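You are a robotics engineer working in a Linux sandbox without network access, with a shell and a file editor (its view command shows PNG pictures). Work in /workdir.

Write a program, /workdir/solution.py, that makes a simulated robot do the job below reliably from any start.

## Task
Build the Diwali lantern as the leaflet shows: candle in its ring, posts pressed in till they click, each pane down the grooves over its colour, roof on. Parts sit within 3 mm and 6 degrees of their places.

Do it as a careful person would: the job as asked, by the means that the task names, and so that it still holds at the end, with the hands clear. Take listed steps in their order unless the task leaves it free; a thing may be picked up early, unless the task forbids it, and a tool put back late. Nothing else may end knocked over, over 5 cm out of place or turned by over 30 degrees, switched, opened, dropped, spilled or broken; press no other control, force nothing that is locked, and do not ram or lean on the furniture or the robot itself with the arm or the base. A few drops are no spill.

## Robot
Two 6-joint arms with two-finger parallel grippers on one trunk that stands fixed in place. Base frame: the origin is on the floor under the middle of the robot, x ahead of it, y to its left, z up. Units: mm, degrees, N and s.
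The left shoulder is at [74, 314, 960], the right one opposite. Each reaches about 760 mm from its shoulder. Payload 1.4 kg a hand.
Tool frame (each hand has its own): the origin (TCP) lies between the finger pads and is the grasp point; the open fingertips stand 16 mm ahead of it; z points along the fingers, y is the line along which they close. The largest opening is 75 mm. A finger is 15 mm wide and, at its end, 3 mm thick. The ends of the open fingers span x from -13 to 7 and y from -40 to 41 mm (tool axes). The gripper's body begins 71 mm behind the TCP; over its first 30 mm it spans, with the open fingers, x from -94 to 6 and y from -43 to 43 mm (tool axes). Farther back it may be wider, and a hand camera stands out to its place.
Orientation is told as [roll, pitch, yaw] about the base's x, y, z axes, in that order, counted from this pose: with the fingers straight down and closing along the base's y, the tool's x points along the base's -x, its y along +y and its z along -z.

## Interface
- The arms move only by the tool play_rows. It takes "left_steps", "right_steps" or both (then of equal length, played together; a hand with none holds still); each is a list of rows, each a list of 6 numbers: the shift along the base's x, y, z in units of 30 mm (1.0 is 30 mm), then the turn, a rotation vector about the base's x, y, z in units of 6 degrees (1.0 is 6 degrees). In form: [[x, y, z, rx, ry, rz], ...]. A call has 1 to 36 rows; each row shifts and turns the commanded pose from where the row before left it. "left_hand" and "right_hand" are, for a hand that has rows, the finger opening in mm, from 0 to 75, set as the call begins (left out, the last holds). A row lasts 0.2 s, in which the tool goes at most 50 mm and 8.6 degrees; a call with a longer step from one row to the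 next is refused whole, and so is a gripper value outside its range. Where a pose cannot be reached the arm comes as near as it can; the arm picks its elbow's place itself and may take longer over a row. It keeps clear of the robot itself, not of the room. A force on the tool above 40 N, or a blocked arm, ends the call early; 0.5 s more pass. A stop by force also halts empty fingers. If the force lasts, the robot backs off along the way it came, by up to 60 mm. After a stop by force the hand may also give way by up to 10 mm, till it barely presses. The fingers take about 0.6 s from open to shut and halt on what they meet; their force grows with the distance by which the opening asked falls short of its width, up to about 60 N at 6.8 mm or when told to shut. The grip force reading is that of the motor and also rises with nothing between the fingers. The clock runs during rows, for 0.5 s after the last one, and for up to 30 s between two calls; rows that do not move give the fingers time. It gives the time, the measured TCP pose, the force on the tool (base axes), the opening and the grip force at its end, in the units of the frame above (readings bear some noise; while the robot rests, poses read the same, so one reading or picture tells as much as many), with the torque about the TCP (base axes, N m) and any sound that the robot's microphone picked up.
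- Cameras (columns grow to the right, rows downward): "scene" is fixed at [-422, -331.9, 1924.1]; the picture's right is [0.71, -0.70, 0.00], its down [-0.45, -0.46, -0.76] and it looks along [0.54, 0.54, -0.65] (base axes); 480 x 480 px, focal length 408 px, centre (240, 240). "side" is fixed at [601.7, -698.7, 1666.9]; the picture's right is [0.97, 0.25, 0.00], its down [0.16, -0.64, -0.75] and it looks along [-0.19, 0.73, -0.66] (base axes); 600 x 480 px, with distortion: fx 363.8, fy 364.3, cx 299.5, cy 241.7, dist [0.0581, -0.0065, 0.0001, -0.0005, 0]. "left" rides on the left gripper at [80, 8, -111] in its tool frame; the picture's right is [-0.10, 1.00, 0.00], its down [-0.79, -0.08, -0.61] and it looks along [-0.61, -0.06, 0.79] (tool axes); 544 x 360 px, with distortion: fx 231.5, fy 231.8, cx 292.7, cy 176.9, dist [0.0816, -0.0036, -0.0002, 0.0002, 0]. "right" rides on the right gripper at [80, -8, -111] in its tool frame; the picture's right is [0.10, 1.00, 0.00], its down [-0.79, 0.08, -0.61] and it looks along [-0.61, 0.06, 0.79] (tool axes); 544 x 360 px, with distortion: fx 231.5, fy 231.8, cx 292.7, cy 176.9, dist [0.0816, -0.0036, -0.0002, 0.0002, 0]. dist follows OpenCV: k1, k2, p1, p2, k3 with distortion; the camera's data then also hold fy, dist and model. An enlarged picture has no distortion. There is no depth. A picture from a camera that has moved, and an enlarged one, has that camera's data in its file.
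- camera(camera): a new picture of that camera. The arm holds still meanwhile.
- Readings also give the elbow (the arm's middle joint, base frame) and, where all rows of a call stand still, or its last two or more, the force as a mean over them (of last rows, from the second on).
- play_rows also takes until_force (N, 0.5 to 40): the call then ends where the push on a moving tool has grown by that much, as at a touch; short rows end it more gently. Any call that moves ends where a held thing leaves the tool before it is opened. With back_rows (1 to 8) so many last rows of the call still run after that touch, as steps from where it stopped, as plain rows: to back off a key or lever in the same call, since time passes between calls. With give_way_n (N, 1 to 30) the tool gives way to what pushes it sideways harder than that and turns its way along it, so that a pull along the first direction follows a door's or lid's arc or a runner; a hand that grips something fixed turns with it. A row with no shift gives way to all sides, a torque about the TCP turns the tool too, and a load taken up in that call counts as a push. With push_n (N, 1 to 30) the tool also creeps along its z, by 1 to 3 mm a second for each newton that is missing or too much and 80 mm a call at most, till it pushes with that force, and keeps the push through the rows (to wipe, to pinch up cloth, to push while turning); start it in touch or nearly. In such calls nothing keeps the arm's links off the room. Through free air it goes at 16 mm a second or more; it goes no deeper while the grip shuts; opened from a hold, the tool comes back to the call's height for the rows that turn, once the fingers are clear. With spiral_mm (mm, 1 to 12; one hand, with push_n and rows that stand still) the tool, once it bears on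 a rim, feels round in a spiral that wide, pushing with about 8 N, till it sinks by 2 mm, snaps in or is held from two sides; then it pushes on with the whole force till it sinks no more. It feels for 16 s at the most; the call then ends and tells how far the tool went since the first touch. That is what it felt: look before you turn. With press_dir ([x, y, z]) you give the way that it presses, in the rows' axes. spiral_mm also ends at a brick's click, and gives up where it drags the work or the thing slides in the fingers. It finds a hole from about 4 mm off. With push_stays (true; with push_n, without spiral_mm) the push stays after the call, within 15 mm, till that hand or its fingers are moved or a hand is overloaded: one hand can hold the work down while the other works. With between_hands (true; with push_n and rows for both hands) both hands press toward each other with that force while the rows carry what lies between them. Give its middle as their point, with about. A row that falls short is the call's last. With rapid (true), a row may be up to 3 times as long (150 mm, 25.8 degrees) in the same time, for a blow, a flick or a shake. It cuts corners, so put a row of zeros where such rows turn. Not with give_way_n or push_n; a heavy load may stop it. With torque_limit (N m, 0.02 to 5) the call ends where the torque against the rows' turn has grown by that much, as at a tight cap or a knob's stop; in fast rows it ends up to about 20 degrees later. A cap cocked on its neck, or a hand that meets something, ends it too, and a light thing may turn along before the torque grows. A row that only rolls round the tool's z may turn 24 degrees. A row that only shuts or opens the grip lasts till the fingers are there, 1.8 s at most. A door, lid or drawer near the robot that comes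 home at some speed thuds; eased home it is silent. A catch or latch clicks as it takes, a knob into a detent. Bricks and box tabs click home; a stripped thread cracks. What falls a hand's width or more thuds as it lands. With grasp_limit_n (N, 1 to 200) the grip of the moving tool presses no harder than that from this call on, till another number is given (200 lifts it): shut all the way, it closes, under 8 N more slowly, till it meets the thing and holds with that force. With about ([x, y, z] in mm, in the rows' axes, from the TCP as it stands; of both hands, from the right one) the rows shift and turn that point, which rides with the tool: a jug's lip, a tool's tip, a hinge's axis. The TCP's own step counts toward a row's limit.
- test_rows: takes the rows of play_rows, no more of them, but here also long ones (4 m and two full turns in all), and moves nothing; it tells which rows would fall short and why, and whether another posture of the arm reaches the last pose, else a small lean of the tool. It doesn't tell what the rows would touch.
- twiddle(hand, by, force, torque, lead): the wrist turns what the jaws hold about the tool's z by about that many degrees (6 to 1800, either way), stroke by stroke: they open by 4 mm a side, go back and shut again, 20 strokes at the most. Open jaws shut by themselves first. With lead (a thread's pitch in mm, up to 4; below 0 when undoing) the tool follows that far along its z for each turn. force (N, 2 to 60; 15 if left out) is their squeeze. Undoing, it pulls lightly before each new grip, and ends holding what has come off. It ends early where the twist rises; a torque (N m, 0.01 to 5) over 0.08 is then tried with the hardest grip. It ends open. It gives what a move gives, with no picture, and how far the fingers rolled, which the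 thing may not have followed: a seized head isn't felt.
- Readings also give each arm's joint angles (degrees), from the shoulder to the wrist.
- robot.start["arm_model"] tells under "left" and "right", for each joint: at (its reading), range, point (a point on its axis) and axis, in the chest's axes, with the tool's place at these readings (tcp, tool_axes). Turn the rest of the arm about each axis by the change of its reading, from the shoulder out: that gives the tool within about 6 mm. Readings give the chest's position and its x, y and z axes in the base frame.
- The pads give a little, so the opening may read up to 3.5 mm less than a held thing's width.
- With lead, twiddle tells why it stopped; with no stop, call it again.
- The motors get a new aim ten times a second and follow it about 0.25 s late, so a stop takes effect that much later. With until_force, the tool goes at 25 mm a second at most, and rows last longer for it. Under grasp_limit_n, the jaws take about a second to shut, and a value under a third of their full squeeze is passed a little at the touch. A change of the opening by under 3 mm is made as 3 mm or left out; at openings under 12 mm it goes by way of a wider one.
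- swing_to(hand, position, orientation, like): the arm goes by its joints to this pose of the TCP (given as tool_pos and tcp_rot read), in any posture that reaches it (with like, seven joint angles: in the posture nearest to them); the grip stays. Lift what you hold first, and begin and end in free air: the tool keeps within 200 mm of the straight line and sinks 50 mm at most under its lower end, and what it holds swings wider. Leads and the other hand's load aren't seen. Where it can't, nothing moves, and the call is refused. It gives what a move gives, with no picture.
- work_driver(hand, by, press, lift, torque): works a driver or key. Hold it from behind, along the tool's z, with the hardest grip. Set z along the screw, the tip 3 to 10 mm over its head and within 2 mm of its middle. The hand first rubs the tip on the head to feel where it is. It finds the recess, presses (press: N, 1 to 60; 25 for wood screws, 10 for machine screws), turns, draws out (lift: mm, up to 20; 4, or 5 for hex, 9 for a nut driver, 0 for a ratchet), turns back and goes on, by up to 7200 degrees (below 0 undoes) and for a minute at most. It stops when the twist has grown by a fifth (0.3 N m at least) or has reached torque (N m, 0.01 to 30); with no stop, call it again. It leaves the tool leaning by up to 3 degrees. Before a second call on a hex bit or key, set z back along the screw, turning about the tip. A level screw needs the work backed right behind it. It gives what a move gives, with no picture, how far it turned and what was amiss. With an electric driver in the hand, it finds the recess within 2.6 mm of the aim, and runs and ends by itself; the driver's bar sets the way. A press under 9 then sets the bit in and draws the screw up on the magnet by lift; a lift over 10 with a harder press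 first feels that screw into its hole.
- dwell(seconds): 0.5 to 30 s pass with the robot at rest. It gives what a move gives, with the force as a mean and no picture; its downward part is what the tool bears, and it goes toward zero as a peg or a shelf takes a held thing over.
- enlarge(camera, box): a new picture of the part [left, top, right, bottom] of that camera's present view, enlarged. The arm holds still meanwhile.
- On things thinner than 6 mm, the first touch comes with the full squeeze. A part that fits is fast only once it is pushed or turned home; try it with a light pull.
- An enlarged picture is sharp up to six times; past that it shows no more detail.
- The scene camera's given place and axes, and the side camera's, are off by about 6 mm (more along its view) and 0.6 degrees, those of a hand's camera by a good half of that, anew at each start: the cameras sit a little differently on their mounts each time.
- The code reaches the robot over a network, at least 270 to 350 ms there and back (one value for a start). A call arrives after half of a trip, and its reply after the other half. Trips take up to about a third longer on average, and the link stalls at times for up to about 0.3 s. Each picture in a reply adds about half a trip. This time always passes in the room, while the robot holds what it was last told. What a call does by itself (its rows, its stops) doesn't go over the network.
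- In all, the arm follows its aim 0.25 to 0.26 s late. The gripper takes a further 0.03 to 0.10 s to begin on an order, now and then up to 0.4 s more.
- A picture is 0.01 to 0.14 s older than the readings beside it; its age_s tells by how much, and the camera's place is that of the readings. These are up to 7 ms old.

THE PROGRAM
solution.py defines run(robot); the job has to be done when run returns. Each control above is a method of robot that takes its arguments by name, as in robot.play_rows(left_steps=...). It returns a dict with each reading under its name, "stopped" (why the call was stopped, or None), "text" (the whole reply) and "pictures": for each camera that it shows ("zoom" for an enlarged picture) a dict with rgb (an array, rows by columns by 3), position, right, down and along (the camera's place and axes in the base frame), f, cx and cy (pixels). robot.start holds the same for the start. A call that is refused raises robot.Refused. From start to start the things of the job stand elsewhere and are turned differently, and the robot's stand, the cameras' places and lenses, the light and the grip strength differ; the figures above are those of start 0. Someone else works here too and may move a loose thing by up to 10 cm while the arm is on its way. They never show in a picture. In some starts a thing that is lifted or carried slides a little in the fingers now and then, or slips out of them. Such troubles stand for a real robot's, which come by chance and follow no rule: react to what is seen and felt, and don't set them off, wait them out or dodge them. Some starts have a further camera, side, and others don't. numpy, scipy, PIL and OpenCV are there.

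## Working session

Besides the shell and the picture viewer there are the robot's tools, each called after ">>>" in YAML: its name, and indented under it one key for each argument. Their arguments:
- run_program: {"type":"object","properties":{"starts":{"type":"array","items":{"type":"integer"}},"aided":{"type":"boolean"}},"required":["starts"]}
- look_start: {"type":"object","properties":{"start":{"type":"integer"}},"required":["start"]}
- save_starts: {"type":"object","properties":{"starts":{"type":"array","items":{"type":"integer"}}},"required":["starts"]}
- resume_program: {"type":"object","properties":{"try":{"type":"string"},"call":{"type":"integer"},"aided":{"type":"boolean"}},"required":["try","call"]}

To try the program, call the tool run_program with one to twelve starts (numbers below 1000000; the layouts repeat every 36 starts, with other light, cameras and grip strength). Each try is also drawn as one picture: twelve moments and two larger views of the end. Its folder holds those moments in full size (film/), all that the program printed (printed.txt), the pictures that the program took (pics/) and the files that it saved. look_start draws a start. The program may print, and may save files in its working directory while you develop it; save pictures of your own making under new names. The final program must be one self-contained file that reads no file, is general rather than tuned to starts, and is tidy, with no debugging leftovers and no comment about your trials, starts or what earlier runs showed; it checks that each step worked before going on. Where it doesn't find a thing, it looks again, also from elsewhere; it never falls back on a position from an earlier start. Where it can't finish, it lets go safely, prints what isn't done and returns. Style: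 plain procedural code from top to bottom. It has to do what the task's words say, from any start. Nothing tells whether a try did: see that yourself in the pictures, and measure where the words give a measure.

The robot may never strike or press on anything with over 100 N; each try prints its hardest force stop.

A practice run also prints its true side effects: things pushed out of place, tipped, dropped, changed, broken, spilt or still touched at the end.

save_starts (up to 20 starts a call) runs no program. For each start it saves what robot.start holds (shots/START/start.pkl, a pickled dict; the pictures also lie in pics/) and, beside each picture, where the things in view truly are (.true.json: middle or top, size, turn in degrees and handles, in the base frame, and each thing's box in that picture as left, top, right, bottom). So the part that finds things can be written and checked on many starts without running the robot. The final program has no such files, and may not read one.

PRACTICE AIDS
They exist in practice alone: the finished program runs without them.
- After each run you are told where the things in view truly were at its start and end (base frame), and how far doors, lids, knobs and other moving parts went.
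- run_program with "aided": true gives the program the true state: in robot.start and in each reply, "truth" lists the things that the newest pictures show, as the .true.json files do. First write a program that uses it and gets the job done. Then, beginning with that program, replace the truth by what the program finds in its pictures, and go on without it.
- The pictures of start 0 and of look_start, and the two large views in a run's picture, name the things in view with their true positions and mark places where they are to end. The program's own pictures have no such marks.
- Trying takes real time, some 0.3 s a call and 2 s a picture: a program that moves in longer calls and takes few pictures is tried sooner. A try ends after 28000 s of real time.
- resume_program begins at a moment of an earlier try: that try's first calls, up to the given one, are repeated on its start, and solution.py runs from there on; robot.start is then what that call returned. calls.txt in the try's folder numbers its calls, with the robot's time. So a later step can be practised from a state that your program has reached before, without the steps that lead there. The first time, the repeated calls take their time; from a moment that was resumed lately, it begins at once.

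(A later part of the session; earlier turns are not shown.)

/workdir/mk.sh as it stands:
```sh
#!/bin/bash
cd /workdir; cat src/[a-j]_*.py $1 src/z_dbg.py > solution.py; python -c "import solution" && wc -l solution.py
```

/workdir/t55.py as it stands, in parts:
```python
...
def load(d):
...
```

```bash
cd /workdir; cat src/h_handle.py; cat src/z_dbg.py
```

```text
# ---------------------------------------------------------------- seeing the parts

class Trouble(Exception):
    """A step did not work. A second argument names a part that is not where it was thought to be."""


def note_pose(part, T):
    """Notes where a part is; all that is built on the base goes with it."""
    part["pose"] = T
    for other in PARTS if part["kind"] == "base" else ():
        if other["seat"] is not None:
            other["pose"] = level(T) @ other["seat"]


def occluders(*but):
    return [(KINDS[p["kind"]]["model"], p["pose"]) for p in PARTS if p["pose"] is not None and not any(p is b for b in but)]


def extent(part, high=200):
    """Points that span the part up to a height of its own."""
    points = KINDS[part["kind"]]["model"]["samples"][:, :3]
    return apply(part["pose"], points[points[:, 2] < high])


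def check_standing(robot, hand, part, span=11, spin=4):
    """Measures a standing part in a close picture; says whether it is there."""
    name, kind = part["kind"], KINDS[part["kind"]]
    view = look(robot, hand, extent(part), 20)
    others = occluders(part) + ([(FIXTURES[name], part["pose"])] if name in FIXTURES else [])
    trust, lean = [5, 5, 2, 0.7 + kind["lean"], 0.7 + kind["lean"], 3], kind["lean"]
    T, share, _ = fit([view], kind["model"], part["pose"], trust, [span, span, 3, 0, 0, spin * (name != "candle")], span / 9, others=others)
    T, share, _ = fit([view], kind["model"], T, trust, [3, 2, 2, lean * (name == "roof"), lean, 0], 1.0, T @ shift(0, 0, kind["grip"]), others)
    dbg("standing", name, view["id"], part["pose"], T, share)  #DBG
    if share > 0.45:
        note_pose(part, T)
        part["colour"] = colour_at([view], apply(T, PANE_FACE)) if name == "pane" else None
    return share > 0.45


def check_held(robot, hand, part, view=None):
    """Measures how the part sits in the fingers. Returns the covariance, in the part's axes."""
    part["pose"] = tool(hand) @ inv(part["grip"])
    view = view or look(robot, hand, extent(part), 20)
    model, pads = KINDS[part["kind"]]["model"], standing(*apply(tool(hand), KINDS[part["kind"]]["pad"]), yaw_of(tool(hand) @ DOWN))
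    fits = []
    for spans, step in (([2, 1, 4, 0, 2, 0], 1.0), ([8, 1, 32, 0, 12, 0], 1.6), ([5, 2, 12, 6, 8, 10], 2.4)):
        T = fit([view], model, part["pose"], [3, 1.5, 3, 2, 3, 2], spans, step, pads)[0]
        fits.append(fit([view], model, T, [3, 3, 3, 2, 2, 3], None, 0.8))
        dbg("held", part["kind"], view["id"], part["pose"], *fits[-1][:2])  #DBG
        if fits[-1][1] > 0.62:
            break
    T, share, spread = max(fits, key=lambda result: result[1])
    if share < 0.45:
        raise Trouble("the %s is not seen in the fingers" % part["kind"])
    part["pose"], part["grip"] = T, inv(T) @ tool(hand)
    return spread


def frame_parts():
    return [p for p in PARTS if p["seat"] is not None and p["kind"] in ("base", "post")]


def find_frame(view, about):
    """Where the view shows the base with its posts, and the covariance in the axes given; None if it does not."""
    model, others = combine([(KINDS[p["kind"]]["model"], p["seat"]) for p in frame_parts()]), occluders(*frame_parts())
    B = part_of("base")["pose"]
    B = fit([view], model, B, [8, 8, 4, 0.6, 0.6, 1], [16, 16, 0, 0, 0, 0], 1.6, ray_frame(view, B[:3, 3]), others)[0]
    B, share, spread = fit([view], model, B, [3, 3, 3, 0.6, 0.6, 1], [3, 3, 3, 0, 0, 2], 1.2, about, others)
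    dbg("frame", view["id"], part_of("base")["pose"], B, share)  #DBG
    return (B, spread) if share > 0.42 else None


def measure(robot, hand, part, seat):
    """Where the held part is, seen from its seat: both hands' cameras measure it against the lantern."""
    base = part_of("base")
    part["pose"] = tool(hand) @ inv(part["grip"])
    near = look(robot, hand, np.vstack([extent(part), apply(part["pose"], ring(50, -15, 8))]), 6)
    far = look(robot, OTHER[hand], np.vstack([extent(p) for p in frame_parts()] + [extent(part, 60)]), 6)
    spread, P = check_held(robot, hand, part, near), part["pose"]
    near_frame, far_frame = find_frame(near, P), find_frame(far, P)
    if near_frame is None and far_frame is None:
        raise Trouble("the base is not where it was", base)
    B, doubt = near_frame or (base["pose"], np.diag([3, 3, 3, 0.6, 0.6, 1]) ** 2)
    results = [(near, B, P, spread + doubt)]
    if far_frame:
        far["pose"] = B @ inv(far_frame[0]) @ far["pose"]
        others = [(model, B @ inv(base["pose"]) @ T) for model, T in occluders(part)]
        T, share, spread = fit([far], KINDS[part["kind"]]["model"], P, [3, 3, 3, 1, 1, 1], [7, 7, 5, 0, 0, 0], 1.2, others=others)
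        results.append((far, B, T, far_frame[1] + (spread if share > 0.4 else 100 * np.eye(6))))
    information, total = np.zeros((6, 6)), np.zeros(6)
    for view, B, T, spread in results:
        ray = np.r_[apply(inv(T), view["pose"][:3, 3]), 0, 0, 0] * 0.003
        weight = inv(spread + np.outer(ray, ray) + np.diag([0.08] * 3 + [0.15] * 3) ** 2)
        information, total = information + weight, total + weight @ difference(np.eye(4), inv(B @ seat) @ T)
        dbg("measure", part["kind"], view["id"], T, B, difference(np.eye(4), inv(B @ seat) @ T), np.sqrt(np.diag(inv(weight))))  #DBG
    x = np.linalg.solve(information, total)
    note_pose(base, P @ inv(pose_of(x)) @ inv(seat))
    dbg("fused", part["kind"], x, np.sqrt(np.diag(inv(information))))  #DBG
    return x


def check_seated(robot, hands, part, seat):
    """How far a part is off its seat, by the first of these hands' cameras that shows it there; None if none does."""
    base, model = part_of("base"), KINDS[part["kind"]]["model"]
    for hand in hands:
        part["pose"] = base["pose"] @ seat
        view = look(robot, hand, np.vstack([extent(p) for p in frame_parts() + [part]]), 6)
        found = find_frame(view, base["pose"])
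        view["pose"] = base["pose"] @ inv(found[0]) @ view["pose"] if found else view["pose"]
        for spans, step in (([0, 0, 3, 0, 0, 0], 1.0), ([4, 4, 48 if part["kind"] == "pane" else 12, 5, 5, 0], 2.0)) if found else ():
            T, share, _ = fit([view], model, part["pose"], [1.5, 1.5, 5, 1.5, 1.5, 2], spans, step, others=occluders(part))
            dbg("seated", part["kind"], view["id"], T, found[0], share, 1, difference(np.eye(4), inv(part["pose"]) @ T))  #DBG
            if share > 0.45:
                part["pose"] = T
                return difference(np.eye(4), inv(base["pose"] @ seat) @ T)
    return None


# ---------------------------------------------------------------- handling

def checked(stopped):
    if stopped:
        raise Trouble("a move was cut short: " + stopped)


def safe_height():
    return columns_of(standing_parts())[:, 2].max() + 50


def parking(hand):
    return shift(290, 430 * HANDS[hand], 1000) @ pointing(25 * HANDS[hand], 10)


def make_room(robot, hand, poses):
    """Parks the other hand if it is empty and in the way."""
    other = OTHER[hand]
    if ARMS[other]["load"] is None and min(hands_apart(tool(other), T) for T in poses) < 76:
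        move(robot, other, [raised(other, tool(other), safe_height()), parking(other)])


def travel(robot, hand, T, opening=75):
    """Takes the empty hand to a pose by way of a height that clears the parts."""
    poses = [raised(hand, P, safe_height()) for P in (tool(hand), T)] + [T]
    make_room(robot, hand, between(hand, poses[0], poses[1], 40) + [T])
    poses = [P for P, last in zip(poses, [tool(hand)] + poses) if norm(difference(last, P)) > 2]
    return move(robot, hand, poses or [T], **{hand + "_hand": opening})


def holds(hand, part):
    return abs(ARMS[hand]["width"] - KINDS[part["kind"]]["width"] + 1) < 3.5


def take(robot, hand, part, tilt, spin):
    """Looks at the part from just above it, comes down round it and grips it."""
    name, kind, colour = part["kind"], KINDS[part["kind"]], part["colour"]
    grip = grip_on(name, tilt, spin)
    drop = max(c[2] for c in kind["columns"]) - kind["grip"] + 24
    for _ in range(3):
        before = upright(part)
        checked(travel(robot, hand, shift(0, 0, drop) @ before @ grip, kind["opening"]))
        if not check_standing(robot, hand, part):
            raise Trouble("the %s is not where it was" % name, part)
        if norm(difference(before, upright(part))[:2]) < 7:
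            break
    if part["colour"] != colour:
        raise Trouble("the pane has another colour than it seemed to")
    checked(land(robot, hand, upright(part) @ grip, drop - 8, free=name != "base"))
    set_fingers(robot, hand, 0, grasp_limit_n=kind["force"])
    if not holds(hand, part):
        let_go(robot, hand, part)
        raise Trouble("the fingers missed the " + name, part)
    grip = inv(upright(part)) @ tool(hand)
    part["grip"], part["home"] = grip @ shift(0, apply(inv(grip), (0, 0, kind["grip"]))[1], 0), part["pose"]
    ARMS[hand]["load"] = part


def let_go(robot, hand, part):
    """Takes the strain off the arm, opens the fingers and rises clear."""
    glide(robot, hand, [ARMS[hand]["q"]] * 2)
    set_fingers(robot, hand, KINDS[part["kind"]]["opening"])
    ARMS[hand]["load"] = None
    top = apply(part["pose"], (0, 0, max(c[2] for c in KINDS[part["kind"]]["columns"])))[2]
    move(robot, hand, [shift(0, 0, np.clip(top + 25 - tool(hand)[2, 3], 25, 60)) @ tool(hand)], 12)


def pick_up(robot, part, seat):
    """Takes a part in the way that suits its seat and lifts it clear of the others. Returns the hand."""
    room, hand, tilt, spin = plan_carry(part, part_of("base")["pose"] @ seat)
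    dbg("plan", part["kind"], room, hand, tilt, spin)  #DBG
    if room < -15:
        raise Trouble("no hand can carry the %s to its place" % part["kind"])
    take(robot, hand, part, tilt, spin)
    way = way_out(hand, part["kind"], upright(part), part["grip"], (0, 35), columns_of(standing_parts()))[0]
    checked(move(robot, hand, way[1:2], 12))
    checked(move(robot, hand, way[2:]))
    check_held(robot, hand, part)
    return hand


def line_up(robot, hand, part, seat):
    """Brings the held part to hover right over its seat. Returns the tool's pose that would seat it."""
    kind = KINDS[part["kind"]]
    place = part_of("base")["pose"] @ seat
    for attempt in range(8):
        checked(land(robot, hand, place @ shift(0, 0, kind["hover"]) @ part["grip"], 8))
        x = measure(robot, hand, part, seat)
        place = part["pose"] @ inv(pose_of(x))
        if norm(x[:2] / kind["play"]) < 1 + 0.15 * attempt and abs(x[2] - kind["hover"]) < 5 and norm(x[3:5]) < 1.2 and abs(x[5]) < 2:
            return place @ part["grip"]
    raise Trouble("the %s would not line up" % part["kind"])


def above(hand, goal):
    return tool(hand)[2, 3] - goal[2, 3]


def enter(robot, hand, part, seat):
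    """Lowers the held part into its seat; where it meets a rim, feels for the way in or starts anew, a little aside."""
    name, kind = part["kind"], KINDS[part["kind"]]
    for attempt in range(4):
        aside, angle = np.clip(0.4 * part["misses"] - 0.4, 0, 1.2), 2.4 * part["misses"]
        goal = line_up(robot, hand, part, seat @ standing(aside * np.cos(angle), aside * np.sin(angle), 0, 2 * aside * np.sin(angle)))
        checked(sink(robot, hand, above(hand, goal) - kind["entry"]))
        dbg("entry", name, above(hand, goal) - kind["entry"], difference(goal, tool(hand)))  #DBG
        if 5 <= above(hand, goal) - kind["entry"] < 12 and (name == "candle" or name != "pane" and attempt):
            if not play(robot, hand, [ARMS[hand]["command"]] * 3, push_n=4, spiral_mm=4, press_dir=[0, 0, -1]):
                play(robot, hand, [shift(0, 0, -20) @ ARMS[hand]["command"]], 5, until_force=2)
            dbg("spiral", name, above(hand, goal) - kind["entry"], difference(goal, tool(hand)))  #DBG
        if above(hand, goal) - kind["entry"] < 5:
            return goal
        part["misses"] += 1
        checked(move(robot, hand, [shift(0, 0, kind["hover"] + 4) @ goal], 8))
    raise Trouble("the %s would not go in" % name)


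def clicked(hand):
    return "snap" in ARMS[hand]["heard"] or "click" in ARMS[hand]["heard"]


def press(robot, hand, goal, forces):
    """Pushes down to the goal ever harder, till something clicks."""
    for force in forces:
        if clicked(hand) or glide(robot, hand, [joints_for(hand, shift(0, 0, -above(hand, goal) - 1) @ tool(hand))] * 3, 3, push=force):
            return
        dbg("press", force, above(hand, goal), ARMS[hand]["heard"])  #DBG


def tamp(robot, hand, part, seat, forces):
    """Presses on the top of a part with the shut fingertips, till it is home."""
    top = shift(0, 0, KINDS[part["kind"]]["columns"][0][2])
    tips = [standing(*(part["pose"] @ top)[:3, 3], yaw_of(tool(hand) @ DOWN)) @ pointing(0, tilt) @ shift(-1, 0, -16) for tilt in range(0, 46, 5)]
    T = next((T for T in tips if slack(hand, shift(0, 0, 25) @ T, columns_of([])) > 8), tips[-1])
    checked(travel(robot, hand, shift(0, 0, 25) @ T, 0))
    for _ in range(2):
        checked(land(robot, hand, shift(0, 0, 6) @ T, 8))
    press(robot, hand, shift(0, 0, (part_of("base")["pose"] @ seat)[2, 3] - part["pose"][2, 3]) @ T, forces)
    move(robot, hand, [shift(0, 0, 40) @ T], 10)
    set_fingers(robot, hand, 75)


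def put_in(robot, hand, part, seat):
    """Carries the held part to its seat, puts it in and makes sure that it is home."""
    name, base, watcher = part["kind"], part_of("base"), OTHER[hand]
    columns, way = columns_of(standing_parts()), seat_way(name, part["grip"])
    seat = seat @ turn("z", best_turn(hand, name, base["pose"] @ seat, part["grip"], way, columns)[1])
    poses = way_out(hand, name, base["pose"] @ seat, part["grip"], way, columns)[0]
    travel(robot, watcher, plan_watch(watcher, apply(base["pose"] @ seat, (0, 0, KINDS[name]["hover"] - 8)), poses + [tool(hand)]))
    checked(move(robot, hand, poses[:0:-1]))
    check_held(robot, hand, part)
    ARMS[hand]["heard"] = ""
    goal = enter(robot, hand, part, seat)
    if name == "post":
        press(robot, hand, goal, (6, 12, 18, 24, 30))
    if name == "pane":
        checked(sink(robot, hand, above(hand, goal) - seat_way(name, part["grip"])[0], 8))
    part["pose"] = base["pose"] @ seat
    let_go(robot, hand, part)
    for attempt in range(3):
        travel(robot, hand, raised(hand, tool(hand), safe_height()))
        x = check_seated(robot, (hand, watcher) if name == "pane" else (watcher, hand), part, seat)
        if x is None:
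            raise Trouble("the %s is not seen in its place" % name, part)
        if norm(x[:2]) < 2.8 and x[2] < 3.2 and norm(x[3:5]) < 3 and (name != "post" or clicked(hand)):
            part["seat"], part["pose"] = seat, base["pose"] @ seat
            return
        if name not in ("post", "pane") or attempt == 2:
            raise Trouble("the %s is not home" % name)
        tamp(robot, hand, part, seat, (10, 18, 26, 32, 37) if name == "post" else (3, 6))


def move_base(robot, goal):
    """Carries the base by its ring, just off the board, to this pose."""
    base = part_of("base")
    start, columns, plans = base["pose"], columns_of(standing_parts(base)), []
    there = standing(*goal[:2, 3], start[2, 3], yaw_of(start) + wrap(yaw_of(goal) - yaw_of(start), 60))
    for hand, tilt, aside in itertools.product(HANDS, range(0, 36, 5), range(-90, 91, 15)):
        spin = bearing(hand, start[:3, 3]) + aside - yaw_of(start)
        poses = [P @ grip_on("base", tilt, spin) for P in (start, there)]
        room = min(slack(hand, P, columns, 64) for P in poses[:1] + between(hand, *poses, 30))
        plans.append((min(room, 25) - 0.3 * abs(tilt - 5) - 0.02 * abs(aside), hand, tilt, spin))
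    _, hand, tilt, spin = max(plans)
    dbg("plan", "base", max(plans), start, there)  #DBG
    take(robot, hand, base, tilt, spin)
    lifted = shift(0, 0, 14) @ tool(hand)
    for weight in (6, 8, 10, 12):
        checked(glide(robot, hand, [joints_for(hand, lifted)] * 3, 12, push=-weight))
        if above(hand, lifted) > -7:
            break
    checked(move(robot, hand, [shift(0, 0, 14) @ there @ base["grip"]], 10, push=-weight))
    checked(glide(robot, hand, [joints_for(hand, there @ base["grip"])] * 2, 6))
    note_pose(base, shift(0, 0, -above(hand, there @ base["grip"])) @ tool(hand) @ inv(base["grip"]))
    dbg("carried", base["pose"], weight)  #DBG
    let_go(robot, hand, base)
    if not check_standing(robot, hand, base):
        raise Trouble("the base is not where it was put", base)
    travel(robot, hand, parking(hand))




LOG = []
def dbg(kind, *a):
    if kind == 'play':
        h, r = a; LOG.append(dict(kind=kind, h=h, cmd=ARMS[h]['command'].copy(), tool=tool(h), r={k: v for k, v in r.items() if k not in ('pictures','truth')}))
    elif kind == 'look':
        h, v = a; v['id'] = sum(l['kind'] == 'look' for l in LOG)
        LOG.append(dict(kind=kind, h=h, width=ARMS[h]['width'], mount=ARMS[h]['mount'].copy(), **{k: np.copy(v[k]) for k in ('pose', 'f', 'q', 'centre', 'id')}))
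    else:
        LOG.append(dict(kind=kind, a=a))


def dump():
    import pickle
    pickle.dump(LOG, open('log.pkl', 'wb'))
```

```bash
cd /workdir; ./mk.sh; cat t75.py; cat px.py; cat devlib.py; ls runs | tail -20
```

```text
1524 solution.py
exec(open('devlib.py').read()); exec(src('a_geom.py','b_arm.py','c_vision.py','d_models.py','e_find.py','g_plan.py','z_dbg.py'))
import time
np.set_printoptions(precision=0,suppress=True,linewidth=220)
TR={14:dict(gold=[(433,91,771),(365,56,777)],yellow=[(423,-224,777)],pink=[(369,-60,768)]),22:dict(gold=[(506,346,763),(584,88,763)],yellow=[(539,-31,763)]),
32:dict(gold=[(381,89,771),(554,-62,763)],pink=[(333,-54,773),(430,-26,763)],yellow=[(393,-141,773)])}
for s in TR:
    L,V,_=load_run('runs/030_start%d'%s); A=[ready(v) for v in V if v['tag']=='again']; arms,parts=pickle.load(open('runs/030_start%d/state.pkl'%s,'rb')); B=parts[0]['pose']; board=B[2,3]-14
    for v in A: v['white']=arms[v['h']]['white']; register(v,B)
    for c,tr in TR[s].items():
        t0=time.time(); pat=lying_looks(c,122,21) if c=='gold' else lying_looks(c,107,56); views=A[:6] if c=='gold' else A[6:]
        C=[p for z in (8,22) for p in scan(views,pat,board+z,range(0,180,15),6.0,40,4)]; t1=time.time()
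        C=sorted([settle(views,pat,T,[8,8,8,0 if c=='gold' else 15,12,8])+(sc,) for sc,T in C],key=lambda p:-p[0])
        print(s,c,tr,'%.1f %.1f'%(t1-t0,time.time()-t1))
        for sc,T,s0 in C[:6]: print('    %.2f %.2f'%(sc,s0),T[:3,3],'yaw %.0f lean %.0f'%(yaw_of(T),lean_of(T)),'*' if min(norm(T[:3,3]-t) for t in tr)<25 else '')
def run(robot):
    wake(robot)
    survey(robot)
    persist(robot, centre_base)
    rng=np.random.default_rng(int(abs(robot.start['left_tool_pos'][0])*10))
    base=part_of('base')
    for kind,n in (('candle',1),('post',3),('pane',3),('roof',1)):
        for part in sorted((p for p in PARTS if p["kind"] == kind), key=lambda p: p["pose"][0, 3] - 0.3 * p["pose"][1, 3])[::2][:n]:
            try:
                seat=seat_for(part); hand=pick_up(robot,part,seat)
                T=tool(hand); s=rng.uniform(0,0.6)*(rng.random()<.6); d=(base['pose']@seat)[:2,3]-T[:2,3]
                move(robot,hand,[shift(*(d*s),0)@T])
                set_fingers(robot,hand,75); print(kind,'dropped at',tool(hand)[:3,3].round(),'s %.2f'%s)
                ARMS[hand]['load']=None; part['pose']=None
                travel(robot,hand,parking(hand))
            except Trouble as t: print(kind,t.args[0])
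    import pickle
    pickle.dump((ARMS,PARTS),open('state.pkl','wb'))
    for hand, side in HANDS.items():
        spots = np.array([(x, y * side, 753) for x in range(240, 661, 30) for y in range(30, 511, 30)])
        dbg("tag", "again")
        look_around(robot, hand, spots, 6, [])
        travel(robot, hand, parking(hand))
    dump()
import sys,json,pickle,glob,os
def src(*names): return ''.join(open('/workdir/src/'+n).read() for n in names)
def view_from(f):
    f=f.replace('.png',''); j=json.load(open(f+'.json')); rgb=cv2.cvtColor(cv2.imread(f+'.png'),cv2.COLOR_BGR2RGB)
    if 'dist' in j:
        K=np.array([[j['f'],0,j['cx']],[0,j['fy'],j['cy']],[0,0,1]]); K2=K.copy(); K2[1,1]=K[0,0]; rgb=cv2.undistort(rgb,K,np.array(j['dist']),None,K2)
    T=np.eye(4); u,_,v=np.linalg.svd(np.array([j['right'],j['down'],j['along']]).T); T[:3,:3]=u@v; T[:3,3]=j['position']
    V=dict(rgb=rgb,pose=T,f=j['f'],centre=np.array([j['cx'],j['cy']]),hand=[]); add_edges(V); return V
def draw(view,items,s=2,others=()):
    im=cv2.resize(view['rgb'],None,fx=s,fy=s,interpolation=cv2.INTER_CUBIC)
    for m,T,*col in items:
        p,d=visible(view,m,T,others)
        if not len(p): continue
        uv,n=outline(view,T,p,d); g,c=nearest_edges(view,uv,n,1.5)
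        for q,nn,gg,cc in zip(uv,n,g,c):
            t=np.array([nn[1],-nn[0]])*1.5/s; a,b=[tuple((((q+k*t)+.5)*s*16-8).astype(int).tolist()) for k in(-1,1)]
            cv2.line(im,a,b,col[0] if col else ((0,255,255) if abs(gg)<1 and cc>.2 else (0,0,255)),1,cv2.LINE_AA,4)
    return im
def save(f,im): cv2.imwrite(f,cv2.cvtColor(np.clip(im,0,255).astype(np.uint8),cv2.COLOR_RGB2BGR))
def tile(ims,cols,f='/workdir/v/a.png'):
    h=max(i.shape[0] for i in ims); w=max(i.shape[1] for i in ims); W=np.zeros((h*((len(ims)+cols-1)//cols),w*cols,3),np.uint8)
    for k,i in enumerate(ims): W[k//cols*h:k//cols*h+i.shape[0],k%cols*w:k%cols*w+i.shape[1]]=i
    save(f,W)
def load_run(d):
    L=pickle.load(open(d+'/log.pkl','rb')); fs=sorted(glob.glob(d+'/pics/*_zoom.png'),key=lambda f:int(os.path.basename(f).split('_')[0])); V=[]; tag=None; truth=None; last={}
    for l in L:
        if l['kind']=='play': last[l['h']]=(l['tool'],l['r'][l['h']+'_grip_width'])
        if l['kind']=='tag': tag=l['a'][0]
        if l['kind']=='truth': truth=l['a'][0]
        if l['kind']=='look': V.append(dict(l,other=last.get('left' if l['h']=='right' else 'right'),tag=tag,file=fs[len(V)],f=float(l['f'])))
    return L,V,truth
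def ready(v):
    if 'rgb' not in v:
        v['rgb']=cv2.cvtColor(cv2.imread(v['file']),cv2.COLOR_BGR2RGB); half=shift(0,v['width']/2,0)
        v['hand']=[(m,inv(v['mount'])@T) for m,T in [(FINGER,half),(FINGER,FLIP@half),(PALM,np.eye(4))]]; add_edges(v)
        if v.get('other'): half=shift(0,v['other'][1]/2,0); v['hand']+=[(m,inv(v['pose'])@v['other'][0]@T) for m,T in [(FINGER,half),(FINGER,FLIP@half),(PALM,np.eye(4))]]
    return v
def pairs(kind,runs,every=1):
    out=[]
    for r in runs:
      for d in sorted(glob.glob('runs/'+r+'*')):
        L,V,truth=load_run(d); M=[l['a'] for l in L if l['kind']=='measure']
        todo=[(a,b) for a,b in zip(M[::2],M[1::2]) if a[0]==kind and min(a[5],b[5])>.5 and b[4]>.4][::every]
        for a,b in todo:
            out.append(dict(run=d,ids=(a[1],b[1]),views=[dict(ready(dict(V[m[1]])),pose=inv(m[3])@V[m[1]]['pose']) for m in (a,b)],T=inv(a[3])@a[2],T0=inv(a[3])@a[2]))
            for v in out[-1]['views']: del v['field']
    return out
def things(t,n): return sorted([x for x in t if n in x['name']],key=lambda t:t['centre'])
def paramfit(fn,p,items,rounds=4,prior=2.0,trust=(15,15,15,4,4,4),radius=0.7):
    """items: dicts with views (list), T"""
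    from scipy.spatial import cKDTree
    p=dict(p); names=list(p)
    for r in range(rounds):
        M=fn(**p); D=[]
        for n in names:
            S=fn(**dict(p,**{n:p[n]+1e-3}))['samples']; key=lambda s:np.c_[s[:,:3],abs(s[:,3:6])]
            dd,i=cKDTree(key(S)).query(key(M['samples'])); D.append(np.where(dd[:,None]<.06,(S[i,:3]-M['samples'][:,:3])/1e-3,0))
        tree=cKDTree(M['samples'][:,:6]); H=np.eye(len(names))/prior**2; g=np.zeros(len(names)); sh=[]
        for it in items:
            tr=np.array(it.get('trust',trust),float)
            it['T'],s,_=fit(it['views'],M,it['T'],tr,others=it.get('others',())); T=it['T']; sh.append(s); it['share']=s; A=0;b=0
            for v in it['views']:
                pts,dirs=visible(v,M,T,it.get('others',()))
                if len(pts)<5: continue
                idx=tree.query(np.c_[pts,dirs])[1]; uv,n=outline(v,T,pts,dirs); px=v['f']/norm(apply(T,pts.mean(0))-v['pose'][:3,3])
                gap,c=nearest_edges(v,uv,n,max(radius*px,1.5)); sc=max(.5*radius*px,.6); w=.25*c/(1+(gap/sc)**2)**2/sc**2
                J=[((project(v,apply(T@N,pts))-uv)*n).sum(1)/.01 for N in pose_of(.01*np.eye(6))]+[((project(v,apply(T,pts+.01*d[idx]))-uv)*n).sum(1)/.01 for d in D]
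                J=np.array(J).T; A=A+J.T@(J*w[:,None]); b=b+J.T@(w*gap)
            if np.ndim(A)==0: continue
            K=A[6:,:6]@inv(A[:6,:6]+np.diag(1/tr**2)); H+=A[6:,6:]-K@A[:6,6:]; g+=b[6:]-K@b[:6]
        dx=np.linalg.solve(H,g)*1.3
        for n,d in zip(names,dx): p[n]+=d
        print(' '.join('%s=%.2f'%(n,p[n]) for n in names),'share %.2f'%np.mean(sh))
    print('sd',np.sqrt(np.diag(inv(H))).round(2)); return p
026_start2
026_start5
026_start9
027_start1
028_start14
028_start16
028_start17
028_start18
028_start20
028_start21
028_start22
028_start23
028_start24
028_start28
028_start30
028_start32
029_start0
030_start14
030_start22
030_start32
```

>>> run_program:
  starts: [39,40,42,43,44,46,47,49]

```text
start 39: the program ran to its end; ended at 784 s after 440 calls; force stops 0; side effects: none; picture: runs/031_start39/film.png
truly, at the start (base frame, mm): lantern base middle [320.0, 122.0, 764.0], turned -1.0 degrees; battery candle middle [285.0, 410.0, 784.0], turned 160.0 degrees; pink lantern pane middle [243.0, -88.0, 807.0], turned -90.0 degrees; yellow lantern pane middle [343.0, -88.0, 807.0], turned -90.0 degrees; green lantern pane middle [393.0, -88.0, 807.0], turned -90.0 degrees; pink lantern pane middle [443.0, -88.0, 807.0], turned -90.0 degrees; yellow lantern pane middle [493.0, -88.0, 807.0], turned -90.0 degrees; green lantern pane middle [293.0, -88.0, 807.0], turned -90.0 degrees; lantern roof middle [378.0, -296.0, 790.0], turned -104.0 degrees; lantern post middle [297.0, 247.0, 818.0], turned -90.0 degrees; lantern post middle [367.0, 247.0, 818.0], turned -90.0 degrees; lantern post middle [437.0, 247.0, 818.0], turned -90.0 degrees; lantern post middle [297.0, 307.0, 818.0], turned -90.0 degrees; lantern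 post middle [367.0, 307.0, 818.0], turned -90.0 degrees; lantern post middle [437.0, 307.0, 818.0], turned -90.0 degrees; cream parts board middle [367.0, 77.0, 759.0], turned -90.0 degrees
truly, at the end (base frame, mm): lantern base middle [345.0, 59.0, 764.0], turned -14.0 degrees; battery candle middle [345.0, 59.0, 798.0], turned 74.0 degrees; pink lantern pane middle [304.0, 14.0, 821.0], turned -44.0 degrees; yellow lantern pane middle [361.0, 0.0, 821.0], turned 16.0 degrees; green lantern pane middle [404.0, 44.0, 821.0], turned -104.0 degrees; pink lantern pane middle [387.0, 102.0, 821.0], turned -44.0 degrees; yellow lantern pane middle [328.0, 117.0, 821.0], turned 16.0 degrees; green lantern pane middle [286.0, 72.0, 821.0], turned -104.0 degrees; lantern roof middle [344.0, 59.0, 907.0], turned -74.0 degrees; lantern post middle [412.0, 78.0, 818.0], turned -14.0 degrees; lantern post middle [361.0, 127.0, 818.0], turned -14.0 degrees; lantern post middle [294.0, 107.0, 818.0], turned -74.0 degrees; lantern post middle [395.0, 10.0, 818.0], turned 166.0 degrees; lantern post middle [328.0, -9.0, 818.0], turned 107.0 degrees; lantern post middle [278.0, 39.0, 818.0], turned -74.0 degrees; teacloth middle [395.0, 583.0, 768.0], its own corners [[362.0, 568.0, 745.0], [431.0, 512.0, 746.0], [475.0, 652.0, 746.0], [305.0, 635.0, 746.0]], 29% lying open
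The lantern is built.

start 40: the program ran to its end; ended at 833 s after 469 calls; force stops 0; side effects: none; picture: runs/031_start40/film.png
truly, at the start (base frame, mm): lantern base middle [491.0, 10.0, 764.0], turned 180.0 degrees; battery candle middle [387.0, 391.0, 784.0], turned -118.0 degrees; pink lantern pane middle [346.0, -136.0, 807.0], turned -90.0 degrees; yellow lantern pane middle [446.0, -136.0, 807.0], turned -90.0 degrees; green lantern pane middle [496.0, -136.0, 807.0], turned -90.0 degrees; pink lantern pane middle [546.0, -136.0, 807.0], turned -90.0 degrees; yellow lantern pane middle [596.0, -136.0, 807.0], turned -90.0 degrees; green lantern pane middle [396.0, -136.0, 807.0], turned -90.0 degrees; lantern roof middle [455.0, -289.0, 790.0], turned -79.0 degrees; lantern post middle [401.0, 199.0, 818.0], turned -90.0 degrees; lantern post middle [471.0, 199.0, 818.0], turned -90.0 degrees; lantern post middle [541.0, 199.0, 818.0], turned -90.0 degrees; lantern post middle [401.0, 259.0, 818.0], turned -90.0 degrees; lantern post middle [471.0, 259.0, 818.0], turned -90.0 degrees; lantern post middle [541.0, 259.0, 818.0], turned -90.0 degrees; teacloth middle [495.0, 533.0, 768.0], its own corners [[462.0, 518.0, 745.0], [531.0, 462.0, 746.0], [575.0, 602.0, 746.0], [405.0, 585.0, 746.0]], 29% lying open
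truly, at the end (base frame, mm): lantern base middle [389.0, 9.0, 764.0], turned 163.0 degrees; battery candle middle [389.0, 10.0, 798.0], turned 179.0 degrees; pink lantern pane middle [345.0, -32.0, 821.0], turned -47.0 degrees; yellow lantern pane middle [402.0, -50.0, 821.0], turned 13.0 degrees; green lantern pane middle [447.0, -8.0, 821.0], turned -107.0 degrees; pink lantern pane middle [433.0, 51.0, 821.0], turned -47.0 degrees; yellow lantern pane middle [375.0, 68.0, 821.0], turned 13.0 degrees; green lantern pane middle [331.0, 28.0, 821.0], turned -107.0 degrees; lantern roof middle [388.0, 10.0, 907.0], turned -17.0 degrees; lantern post middle [457.0, 25.0, 818.0], turned -77.0 degrees; lantern post middle [409.0, 76.0, 818.0], turned -137.0 degrees; lantern post middle [341.0, 60.0, 818.0], turned -77.0 degrees; lantern post middle [436.0, -42.0, 818.0], turned -78.0 degrees; lantern post middle [368.0, -58.0, 818.0], turned -137.0 degrees; lantern post middle [320.0, -7.0, 818.0], turned -137.0 degrees; teacloth middle [495.0, 533.0, 768.0], its own corners [[462.0, 518.0, 745.0], [531.0, 462.0, 746.0], [575.0, 602.0, 746.0], [405.0, 585.0, 746.0]], 29% lying open
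Trying again: a move was cut short: stopped in row 4 (right hand): the held thing left the tool; the commanded pose is now the measured one
The lantern is built.

start 42: the program ran to its end; ended at 792 s after 452 calls; force stops 0; side effects: none; picture: runs/031_start42/film.png
truly, at the start (base frame, mm): lantern base middle [428.0, -64.0, 764.0], turned -63.0 degrees; battery candle middle [369.0, 251.0, 784.0], turned 81.0 degrees; pink lantern pane middle [346.0, -236.0, 807.0], turned -90.0 degrees; yellow lantern pane middle [446.0, -236.0, 807.0], turned -90.0 degrees; green lantern pane middle [496.0, -236.0, 807.0], turned -90.0 degrees; pink lantern pane middle [546.0, -236.0, 807.0], turned -90.0 degrees; yellow lantern pane middle [596.0, -236.0, 807.0], turned -90.0 degrees; green lantern pane middle [396.0, -236.0, 807.0], turned -90.0 degrees; lantern roof middle [479.0, -376.0, 790.0], turned -66.0 degrees; lantern post middle [401.0, 99.0, 818.0], turned -90.0 degrees; lantern post middle [471.0, 99.0, 818.0], turned -90.0 degrees; lantern post middle [541.0, 99.0, 818.0], turned -90.0 degrees; lantern post middle [401.0, 159.0, 818.0], turned -90.0 degrees; lantern post middle [471.0, 159.0, 818.0], turned -90.0 degrees; lantern post middle [541.0, 159.0, 818.0], turned -90.0 degrees; cream parts board middle [471.0, -71.0, 759.0], turned -90.0 degrees
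truly, at the end (base frame, mm): lantern base middle [388.0, -33.0, 764.0], turned -86.0 degrees; battery candle middle [388.0, -33.0, 798.0], turned 56.0 degrees; pink lantern pane middle [333.0, -7.0, 821.0], turned -115.0 degrees; yellow lantern pane middle [338.0, -67.0, 821.0], turned -55.0 degrees; green lantern pane middle [383.0, 27.0, 821.0], turned 4.0 degrees; pink lantern pane middle [442.0, -60.0, 821.0], turned -116.0 degrees; yellow lantern pane middle [438.0, 1.0, 821.0], turned -55.0 degrees; green lantern pane middle [392.0, -94.0, 821.0], turned 5.0 degrees; lantern roof middle [388.0, -33.0, 907.0], turned -26.0 degrees; lantern post middle [458.0, -28.0, 818.0], turned -86.0 degrees; lantern post middle [418.0, 30.0, 818.0], turned -86.0 degrees; lantern post middle [348.0, 24.0, 818.0], turned -86.0 degrees; lantern post middle [427.0, -91.0, 818.0], turned -26.0 degrees; lantern post middle [358.0, -96.0, 818.0], turned -26.0 degrees; lantern post middle [318.0, -39.0, 818.0], turned -86.0 degrees; teacloth middle [495.0, 433.0, 768.0], its own corners [[462.0, 418.0, 745.0], [531.0, 362.0, 746.0], [575.0, 502.0, 746.0], [405.0, 485.0, 746.0]], 29% lying open
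The lantern is built.

start 43: the program ran to its end; ended at 927 s after 509 calls; force stops 0; side effects: none; picture: runs/031_start43/film.png
truly, at the start (base frame, mm): lantern base middle [417.0, -43.0, 764.0], turned 124.0 degrees; battery candle middle [473.0, 226.0, 784.0], turned 66.0 degrees; pink lantern pane middle [396.0, -236.0, 807.0], turned -90.0 degrees; yellow lantern pane middle [496.0, -236.0, 807.0], turned -90.0 degrees; green lantern pane middle [546.0, -236.0, 807.0], turned -90.0 degrees; pink lantern pane middle [596.0, -236.0, 807.0], turned -90.0 degrees; yellow lantern pane middle [646.0, -236.0, 807.0], turned -90.0 degrees; green lantern pane middle [446.0, -236.0, 807.0], turned -90.0 degrees; lantern roof middle [508.0, -393.0, 790.0], turned 142.0 degrees; lantern post middle [451.0, 99.0, 818.0], turned -90.0 degrees; lantern post middle [521.0, 99.0, 818.0], turned -90.0 degrees; lantern post middle [591.0, 99.0, 818.0], turned -90.0 degrees; lantern post middle [451.0, 159.0, 818.0], turned -90.0 degrees; lantern post middle [521.0, 159.0, 818.0], turned -90.0 degrees; lantern post middle [591.0, 159.0, 818.0], turned -90.0 degrees; teacloth middle [545.0, 433.0, 768.0], its own corners [[512.0, 418.0, 745.0], [581.0, 362.0, 746.0], [625.0, 502.0, 746.0], [455.0, 485.0, 746.0]], 29% lying open
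truly, at the end (base frame, mm): lantern base middle [440.0, -32.0, 764.0], turned 152.0 degrees; battery candle middle [440.0, -31.0, 798.0], turned -5.0 degrees; pink lantern pane middle [389.0, -64.0, 821.0], turned -57.0 degrees; yellow lantern pane middle [442.0, -93.0, 821.0], turned 2.0 degrees; green lantern pane middle [494.0, -60.0, 821.0], turned -118.0 degrees; pink lantern pane middle [491.0, 1.0, 821.0], turned -58.0 degrees; yellow lantern pane middle [437.0, 28.0, 821.0], turned 3.0 degrees; green lantern pane middle [386.0, -3.0, 821.0], turned -118.0 degrees; lantern roof middle [440.0, -31.0, 907.0], turned -148.0 degrees; lantern post middle [510.0, -29.0, 818.0], turned -88.0 degrees; lantern post middle [473.0, 30.0, 818.0], turned -87.0 degrees; lantern post middle [403.0, 27.0, 818.0], turned -148.0 degrees; lantern post middle [477.0, -91.0, 818.0], turned -28.0 degrees; lantern post middle [408.0, -94.0, 818.0], turned -88.0 degrees; lantern post middle [370.0, -35.0, 818.0], turned -88.0 degrees; teacloth middle [545.0, 433.0, 768.0], its own corners [[512.0, 418.0, 745.0], [581.0, 362.0, 746.0], [625.0, 502.0, 746.0], [455.0, 485.0, 746.0]], 29% lying open
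Trying again: the post is not seen in the fingers
Trying again: a move was cut short: the hand met something
Trying again: a move was cut short: the hand met something
Trying again: a move was cut short: the hand met something
Trying again: a move was cut short: the hand met something
Trying again: a move was cut short: out of reach
Trying again: the roof is not where it was
The lantern is built.

start 44: the program ran to its end; ended at 955 s after 545 calls; force stops 0; side effects: none; picture: runs/031_start44/film.png
truly, at the start (base frame, mm): lantern base middle [491.0, 89.0, 764.0], turned -94.0 degrees; battery candle middle [476.0, 337.0, 784.0], turned -105.0 degrees; pink lantern pane middle [394.0, -148.0, 807.0], turned -90.0 degrees; yellow lantern pane middle [494.0, -148.0, 807.0], turned -90.0 degrees; green lantern pane middle [544.0, -148.0, 807.0], turned -90.0 degrees; pink lantern pane middle [594.0, -148.0, 807.0], turned -90.0 degrees; yellow lantern pane middle [644.0, -148.0, 807.0], turned -90.0 degrees; green lantern pane middle [444.0, -148.0, 807.0], turned -90.0 degrees; lantern roof middle [434.0, -330.0, 790.0], turned 70.0 degrees; lantern post middle [449.0, 187.0, 818.0], turned -90.0 degrees; lantern post middle [519.0, 187.0, 818.0], turned -90.0 degrees; lantern post middle [589.0, 187.0, 818.0], turned -90.0 degrees; lantern post middle [449.0, 247.0, 818.0], turned -90.0 degrees; lantern post middle [519.0, 247.0, 818.0], turned -90.0 degrees; lantern post middle [589.0, 247.0, 818.0], turned -90.0 degrees; teacloth middle [545.0, 533.0, 768.0], its own corners [[512.0, 518.0, 745.0], [581.0, 462.0, 746.0], [625.0, 602.0, 746.0], [455.0, 585.0, 746.0]], 29% lying open
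truly, at the end (base frame, mm): lantern base middle [440.0, 7.0, 764.0], turned -86.0 degrees; battery candle middle [440.0, 7.0, 798.0], turned -148.0 degrees; pink lantern pane middle [385.0, 33.0, 821.0], turned -116.0 degrees; yellow lantern pane middle [389.0, -27.0, 821.0], turned -56.0 degrees; green lantern pane middle [435.0, 67.0, 821.0], turned 4.0 degrees; pink lantern pane middle [494.0, -20.0, 821.0], turned -116.0 degrees; yellow lantern pane middle [489.0, 40.0, 821.0], turned -56.0 degrees; green lantern pane middle [443.0, -54.0, 821.0], turned 4.0 degrees; lantern roof middle [439.0, 7.0, 907.0], turned 94.0 degrees; lantern post middle [509.0, 11.0, 818.0], turned -86.0 degrees; lantern post middle [470.0, 69.0, 818.0], turned -86.0 degrees; lantern post middle [401.0, 65.0, 818.0], turned -146.0 degrees; lantern post middle [479.0, -52.0, 818.0], turned -86.0 degrees; lantern post middle [409.0, -56.0, 818.0], turned -146.0 degrees; lantern post middle [370.0, 2.0, 818.0], turned -86.0 degrees; teacloth middle [545.0, 533.0, 768.0], its own corners [[512.0, 518.0, 745.0], [581.0, 462.0, 746.0], [625.0, 602.0, 746.0], [455.0, 585.0, 746.0]], 29% lying open
Trying again: a move was cut short: the hand met something
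Trying again: a move was cut short: the hand met something
Trying again: the pane would not line up
The lantern is built.

start 46: the program ran to its end; ended at 816 s after 469 calls; force stops 0; side effects: none; picture: runs/031_start46/film.png
truly, at the start (base frame, mm): lantern base middle [446.0, 73.0, 764.0], turned 0.0 degrees; battery candle middle [424.0, 366.0, 784.0], turned -66.0 degrees; pink lantern pane middle [396.0, -136.0, 807.0], turned -90.0 degrees; yellow lantern pane middle [496.0, -136.0, 807.0], turned -90.0 degrees; green lantern pane middle [546.0, -136.0, 807.0], turned -90.0 degrees; pink lantern pane middle [596.0, -136.0, 807.0], turned -90.0 degrees; yellow lantern pane middle [646.0, -136.0, 807.0], turned -90.0 degrees; green lantern pane middle [446.0, -136.0, 807.0], turned -90.0 degrees; lantern roof middle [566.0, -294.0, 790.0], turned -46.0 degrees; lantern post middle [451.0, 199.0, 818.0], turned -90.0 degrees; lantern post middle [521.0, 199.0, 818.0], turned -90.0 degrees; lantern post middle [591.0, 199.0, 818.0], turned -90.0 degrees; lantern post middle [451.0, 259.0, 818.0], turned -90.0 degrees; lantern post middle [521.0, 259.0, 818.0], turned -90.0 degrees; lantern post middle [591.0, 259.0, 818.0], turned -90.0 degrees; teacloth middle [545.0, 533.0, 768.0], its own corners [[512.0, 518.0, 745.0], [581.0, 462.0, 746.0], [625.0, 602.0, 746.0], [455.0, 585.0, 746.0]], 29% lying open
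truly, at the end (base frame, mm): lantern base middle [437.0, 11.0, 764.0], turned -25.0 degrees; battery candle middle [437.0, 11.0, 798.0], turned -122.0 degrees; pink lantern pane middle [386.0, -23.0, 821.0], turned -55.0 degrees; yellow lantern pane middle [441.0, -49.0, 821.0], turned 5.0 degrees; green lantern pane middle [491.0, -14.0, 821.0], turned -115.0 degrees; pink lantern pane middle [486.0, 46.0, 821.0], turned -55.0 degrees; yellow lantern pane middle [431.0, 72.0, 821.0], turned 5.0 degrees; green lantern pane middle [382.0, 37.0, 821.0], turned -115.0 degrees; lantern roof middle [437.0, 12.0, 907.0], turned -25.0 degrees; lantern post middle [506.0, 17.0, 818.0], turned -85.0 degrees; lantern post middle [467.0, 75.0, 818.0], turned -86.0 degrees; lantern post middle [397.0, 69.0, 818.0], turned -86.0 degrees; lantern post middle [476.0, -46.0, 818.0], turned -85.0 degrees; lantern post middle [407.0, -52.0, 818.0], turned -85.0 degrees; lantern post middle [367.0, 6.0, 818.0], turned -86.0 degrees; teacloth middle [545.0, 533.0, 768.0], its own corners [[512.0, 518.0, 745.0], [581.0, 462.0, 746.0], [625.0, 602.0, 746.0], [455.0, 585.0, 746.0]], 29% lying open
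The lantern is built.

start 47: the program ran to its end; ended at 792 s after 434 calls; force stops 0; side effects: none; picture: runs/031_start47/film.png
truly, at the start (base frame, mm): lantern base middle [511.0, -8.0, 764.0], turned 88.0 degrees; battery candle middle [362.0, 360.0, 784.0], turned -112.0 degrees; pink lantern pane middle [344.0, -149.0, 807.0], turned -90.0 degrees; yellow lantern pane middle [444.0, -149.0, 807.0], turned -90.0 degrees; green lantern pane middle [494.0, -148.0, 807.0], turned -90.0 degrees; pink lantern pane middle [544.0, -148.0, 807.0], turned -90.0 degrees; yellow lantern pane middle [594.0, -148.0, 807.0], turned -90.0 degrees; green lantern pane middle [394.0, -149.0, 807.0], turned -90.0 degrees; lantern roof middle [495.0, -282.0, 790.0], turned 16.0 degrees; lantern post middle [397.0, 186.0, 818.0], turned -90.0 degrees; lantern post middle [467.0, 186.0, 818.0], turned -90.0 degrees; lantern post middle [537.0, 187.0, 818.0], turned -90.0 degrees; lantern post middle [397.0, 246.0, 818.0], turned -90.0 degrees; lantern post middle [467.0, 246.0, 818.0], turned -90.0 degrees; lantern post middle [537.0, 247.0, 818.0], turned -90.0 degrees; teacloth middle [495.0, 533.0, 768.0], its own corners [[462.0, 518.0, 745.0], [531.0, 462.0, 746.0], [575.0, 602.0, 746.0], [405.0, 585.0, 746.0]], 29% lying open
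truly, at the end (base frame, mm): lantern base middle [387.0, 5.0, 764.0], turned 99.0 degrees; battery candle middle [387.0, 4.0, 798.0], turned -164.0 degrees; pink lantern pane middle [330.0, 27.0, 821.0], turned -111.0 degrees; yellow lantern pane middle [340.0, -34.0, 821.0], turned -51.0 degrees; green lantern pane middle [377.0, 65.0, 821.0], turned 9.0 degrees; pink lantern pane middle [444.0, -16.0, 821.0], turned -111.0 degrees; yellow lantern pane middle [433.0, 43.0, 821.0], turned -51.0 degrees; green lantern pane middle [396.0, -55.0, 821.0], turned 9.0 degrees; lantern roof middle [386.0, 5.0, 907.0], turned 39.0 degrees; lantern post middle [456.0, 16.0, 818.0], turned -81.0 degrees; lantern post middle [412.0, 70.0, 818.0], turned -81.0 degrees; lantern post middle [342.0, 59.0, 818.0], turned -81.0 degrees; lantern post middle [431.0, -50.0, 818.0], turned -81.0 degrees; lantern post middle [361.0, -61.0, 818.0], turned -81.0 degrees; lantern post middle [317.0, -6.0, 818.0], turned -81.0 degrees; teacloth middle [495.0, 533.0, 768.0], its own corners [[462.0, 518.0, 745.0], [531.0, 462.0, 746.0], [575.0, 602.0, 746.0], [405.0, 585.0, 746.0]], 29% lying open
The lantern is built.

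start 49: the program ran to its end; ended at 752 s after 410 calls; force stops 0; side effects: none; picture: runs/031_start49/film.png
truly, at the start (base frame, mm): lantern base middle [469.0, -84.0, 764.0], turned -50.0 degrees; battery candle middle [485.0, 244.0, 784.0], turned -42.0 degrees; pink lantern pane middle [396.0, -286.0, 807.0], turned -90.0 degrees; yellow lantern pane middle [496.0, -286.0, 807.0], turned -90.0 degrees; green lantern pane middle [546.0, -286.0, 807.0], turned -90.0 degrees; pink lantern pane middle [596.0, -286.0, 807.0], turned -90.0 degrees; yellow lantern pane middle [646.0, -286.0, 807.0], turned -90.0 degrees; green lantern pane middle [446.0, -286.0, 807.0], turned -90.0 degrees; lantern roof middle [576.0, -467.0, 790.0], turned -95.0 degrees; lantern post middle [451.0, 49.0, 818.0], turned -90.0 degrees; lantern post middle [521.0, 49.0, 818.0], turned -90.0 degrees; lantern post middle [591.0, 49.0, 818.0], turned -90.0 degrees; lantern post middle [451.0, 109.0, 818.0], turned -90.0 degrees; lantern post middle [521.0, 109.0, 818.0], turned -90.0 degrees; lantern post middle [591.0, 109.0, 818.0], turned -90.0 degrees; teacloth middle [545.0, 383.0, 768.0], its own corners [[512.0, 368.0, 745.0], [581.0, 312.0, 746.0], [625.0, 452.0, 746.0], [455.0, 435.0, 746.0]], 29% lying open
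truly, at the end (base frame, mm): lantern base middle [441.0, -81.0, 764.0], turned -33.0 degrees; battery candle middle [441.0, -81.0, 798.0], turned -89.0 degrees; pink lantern pane middle [387.0, -108.0, 821.0], turned -63.0 degrees; yellow lantern pane middle [436.0, -142.0, 821.0], turned -4.0 degrees; green lantern pane middle [492.0, -114.0, 821.0], turned -123.0 degrees; pink lantern pane middle [495.0, -54.0, 821.0], turned -64.0 degrees; yellow lantern pane middle [444.0, -21.0, 821.0], turned -4.0 degrees; green lantern pane middle [390.0, -47.0, 821.0], turned -123.0 degrees; lantern roof middle [441.0, -81.0, 907.0], turned -34.0 degrees; lantern post middle [511.0, -85.0, 818.0], turned -93.0 degrees; lantern post middle [479.0, -23.0, 818.0], turned -93.0 degrees; lantern post middle [410.0, -19.0, 818.0], turned -93.0 degrees; lantern post middle [472.0, -144.0, 818.0], turned -33.0 degrees; lantern post middle [402.0, -140.0, 818.0], turned -93.0 degrees; lantern post middle [371.0, -77.0, 818.0], turned -94.0 degrees; teacloth middle [545.0, 383.0, 768.0], its own corners [[512.0, 368.0, 745.0], [581.0, 312.0, 746.0], [625.0, 452.0, 746.0], [455.0, 435.0, 746.0]], 29% lying open
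The lantern is built.
```

```bash
cd /workdir; cp solution.py good_031.py; cat show.py; python - <<'E'
import pickle
for s in (40,43,44):
    L=pickle.load(open('runs/031_start%d/log.pkl'%s,'rb'))
    print(s,[(i,l['a'][0][:40]) for i,l in enumerate(L) if l['kind']=='retry'])
E
```

```text
import sys,pickle,numpy as np,glob
np.set_printoptions(precision=1,suppress=True,linewidth=200)
exec(open('/workdir/src/a_geom.py').read())
d=sorted(glob.glob('/workdir/runs/'+sys.argv[1]+'*'))[0]; kinds=sys.argv[2].split(',') if len(sys.argv)>2 else None
L=pickle.load(open(d+'/log.pkl','rb')); n=0
def f(a):
    if isinstance(a,np.ndarray) and a.shape==(4,4): return 'P(%.1f %.1f %.1f y%.1f l%.1f)'%(*a[:3,3],yaw_of(a),lean_of(a))
    if isinstance(a,np.ndarray): return str(a.round(2)) if a.size<20 else '[%d rms %.2f]'%(a.size,np.sqrt((a**2).mean()))
    if isinstance(a,float): return '%.2f'%a
    return str(a)[:200]
lo,hi=(int(sys.argv[3]),int(sys.argv[4])) if len(sys.argv)>4 else (0,10**9)
for l in L:
    k=l['kind']
    if k in('play','look'): n+=1
    if not lo<=n<=hi: continue
    if k=='play':
        r=l['r']; h=l['h']
        if (kinds and 'play' in kinds) or r['stopped'] or 'heard' in r['text'] or 'out of reach' in r['text']:
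            print(n,'play',h,'t%.0f'%r['time_s'],l['tool'][:3,3],'F',np.array(r[h+'_ft_force']),'w',r[h+'_grip_width'],r['stopped'],[x for x in r['text'].splitlines() if x.startswith('heard') or 'out of reach' in x])
    elif k=='look':
        if kinds and 'look' in kinds: print(n,'look',l['h'],l['id'])
    elif k not in('truth','tag') and (not kinds or k in kinds or 'all' in kinds): print(n,k,*[f(a) for a in l['a']])
40 [(93, 'a move was cut short: stopped in row 4 (')]
43 [(241, 'the post is not seen in the fingers'), (254, 'a move was cut short: the hand met somet'), (267, 'a move was cut short: the hand met somet'), (280, 'a move was cut short: the hand met somet'), (293, 'a move was cut short: the hand met somet'), (450, 'a move was cut short: out of reach'), (912, 'the roof is not where it was')]
44 [(611, 'a move was cut short: the hand met somet'), (623, 'a move was cut short: the hand met somet'), (893, 'the pane would not line up')]
```

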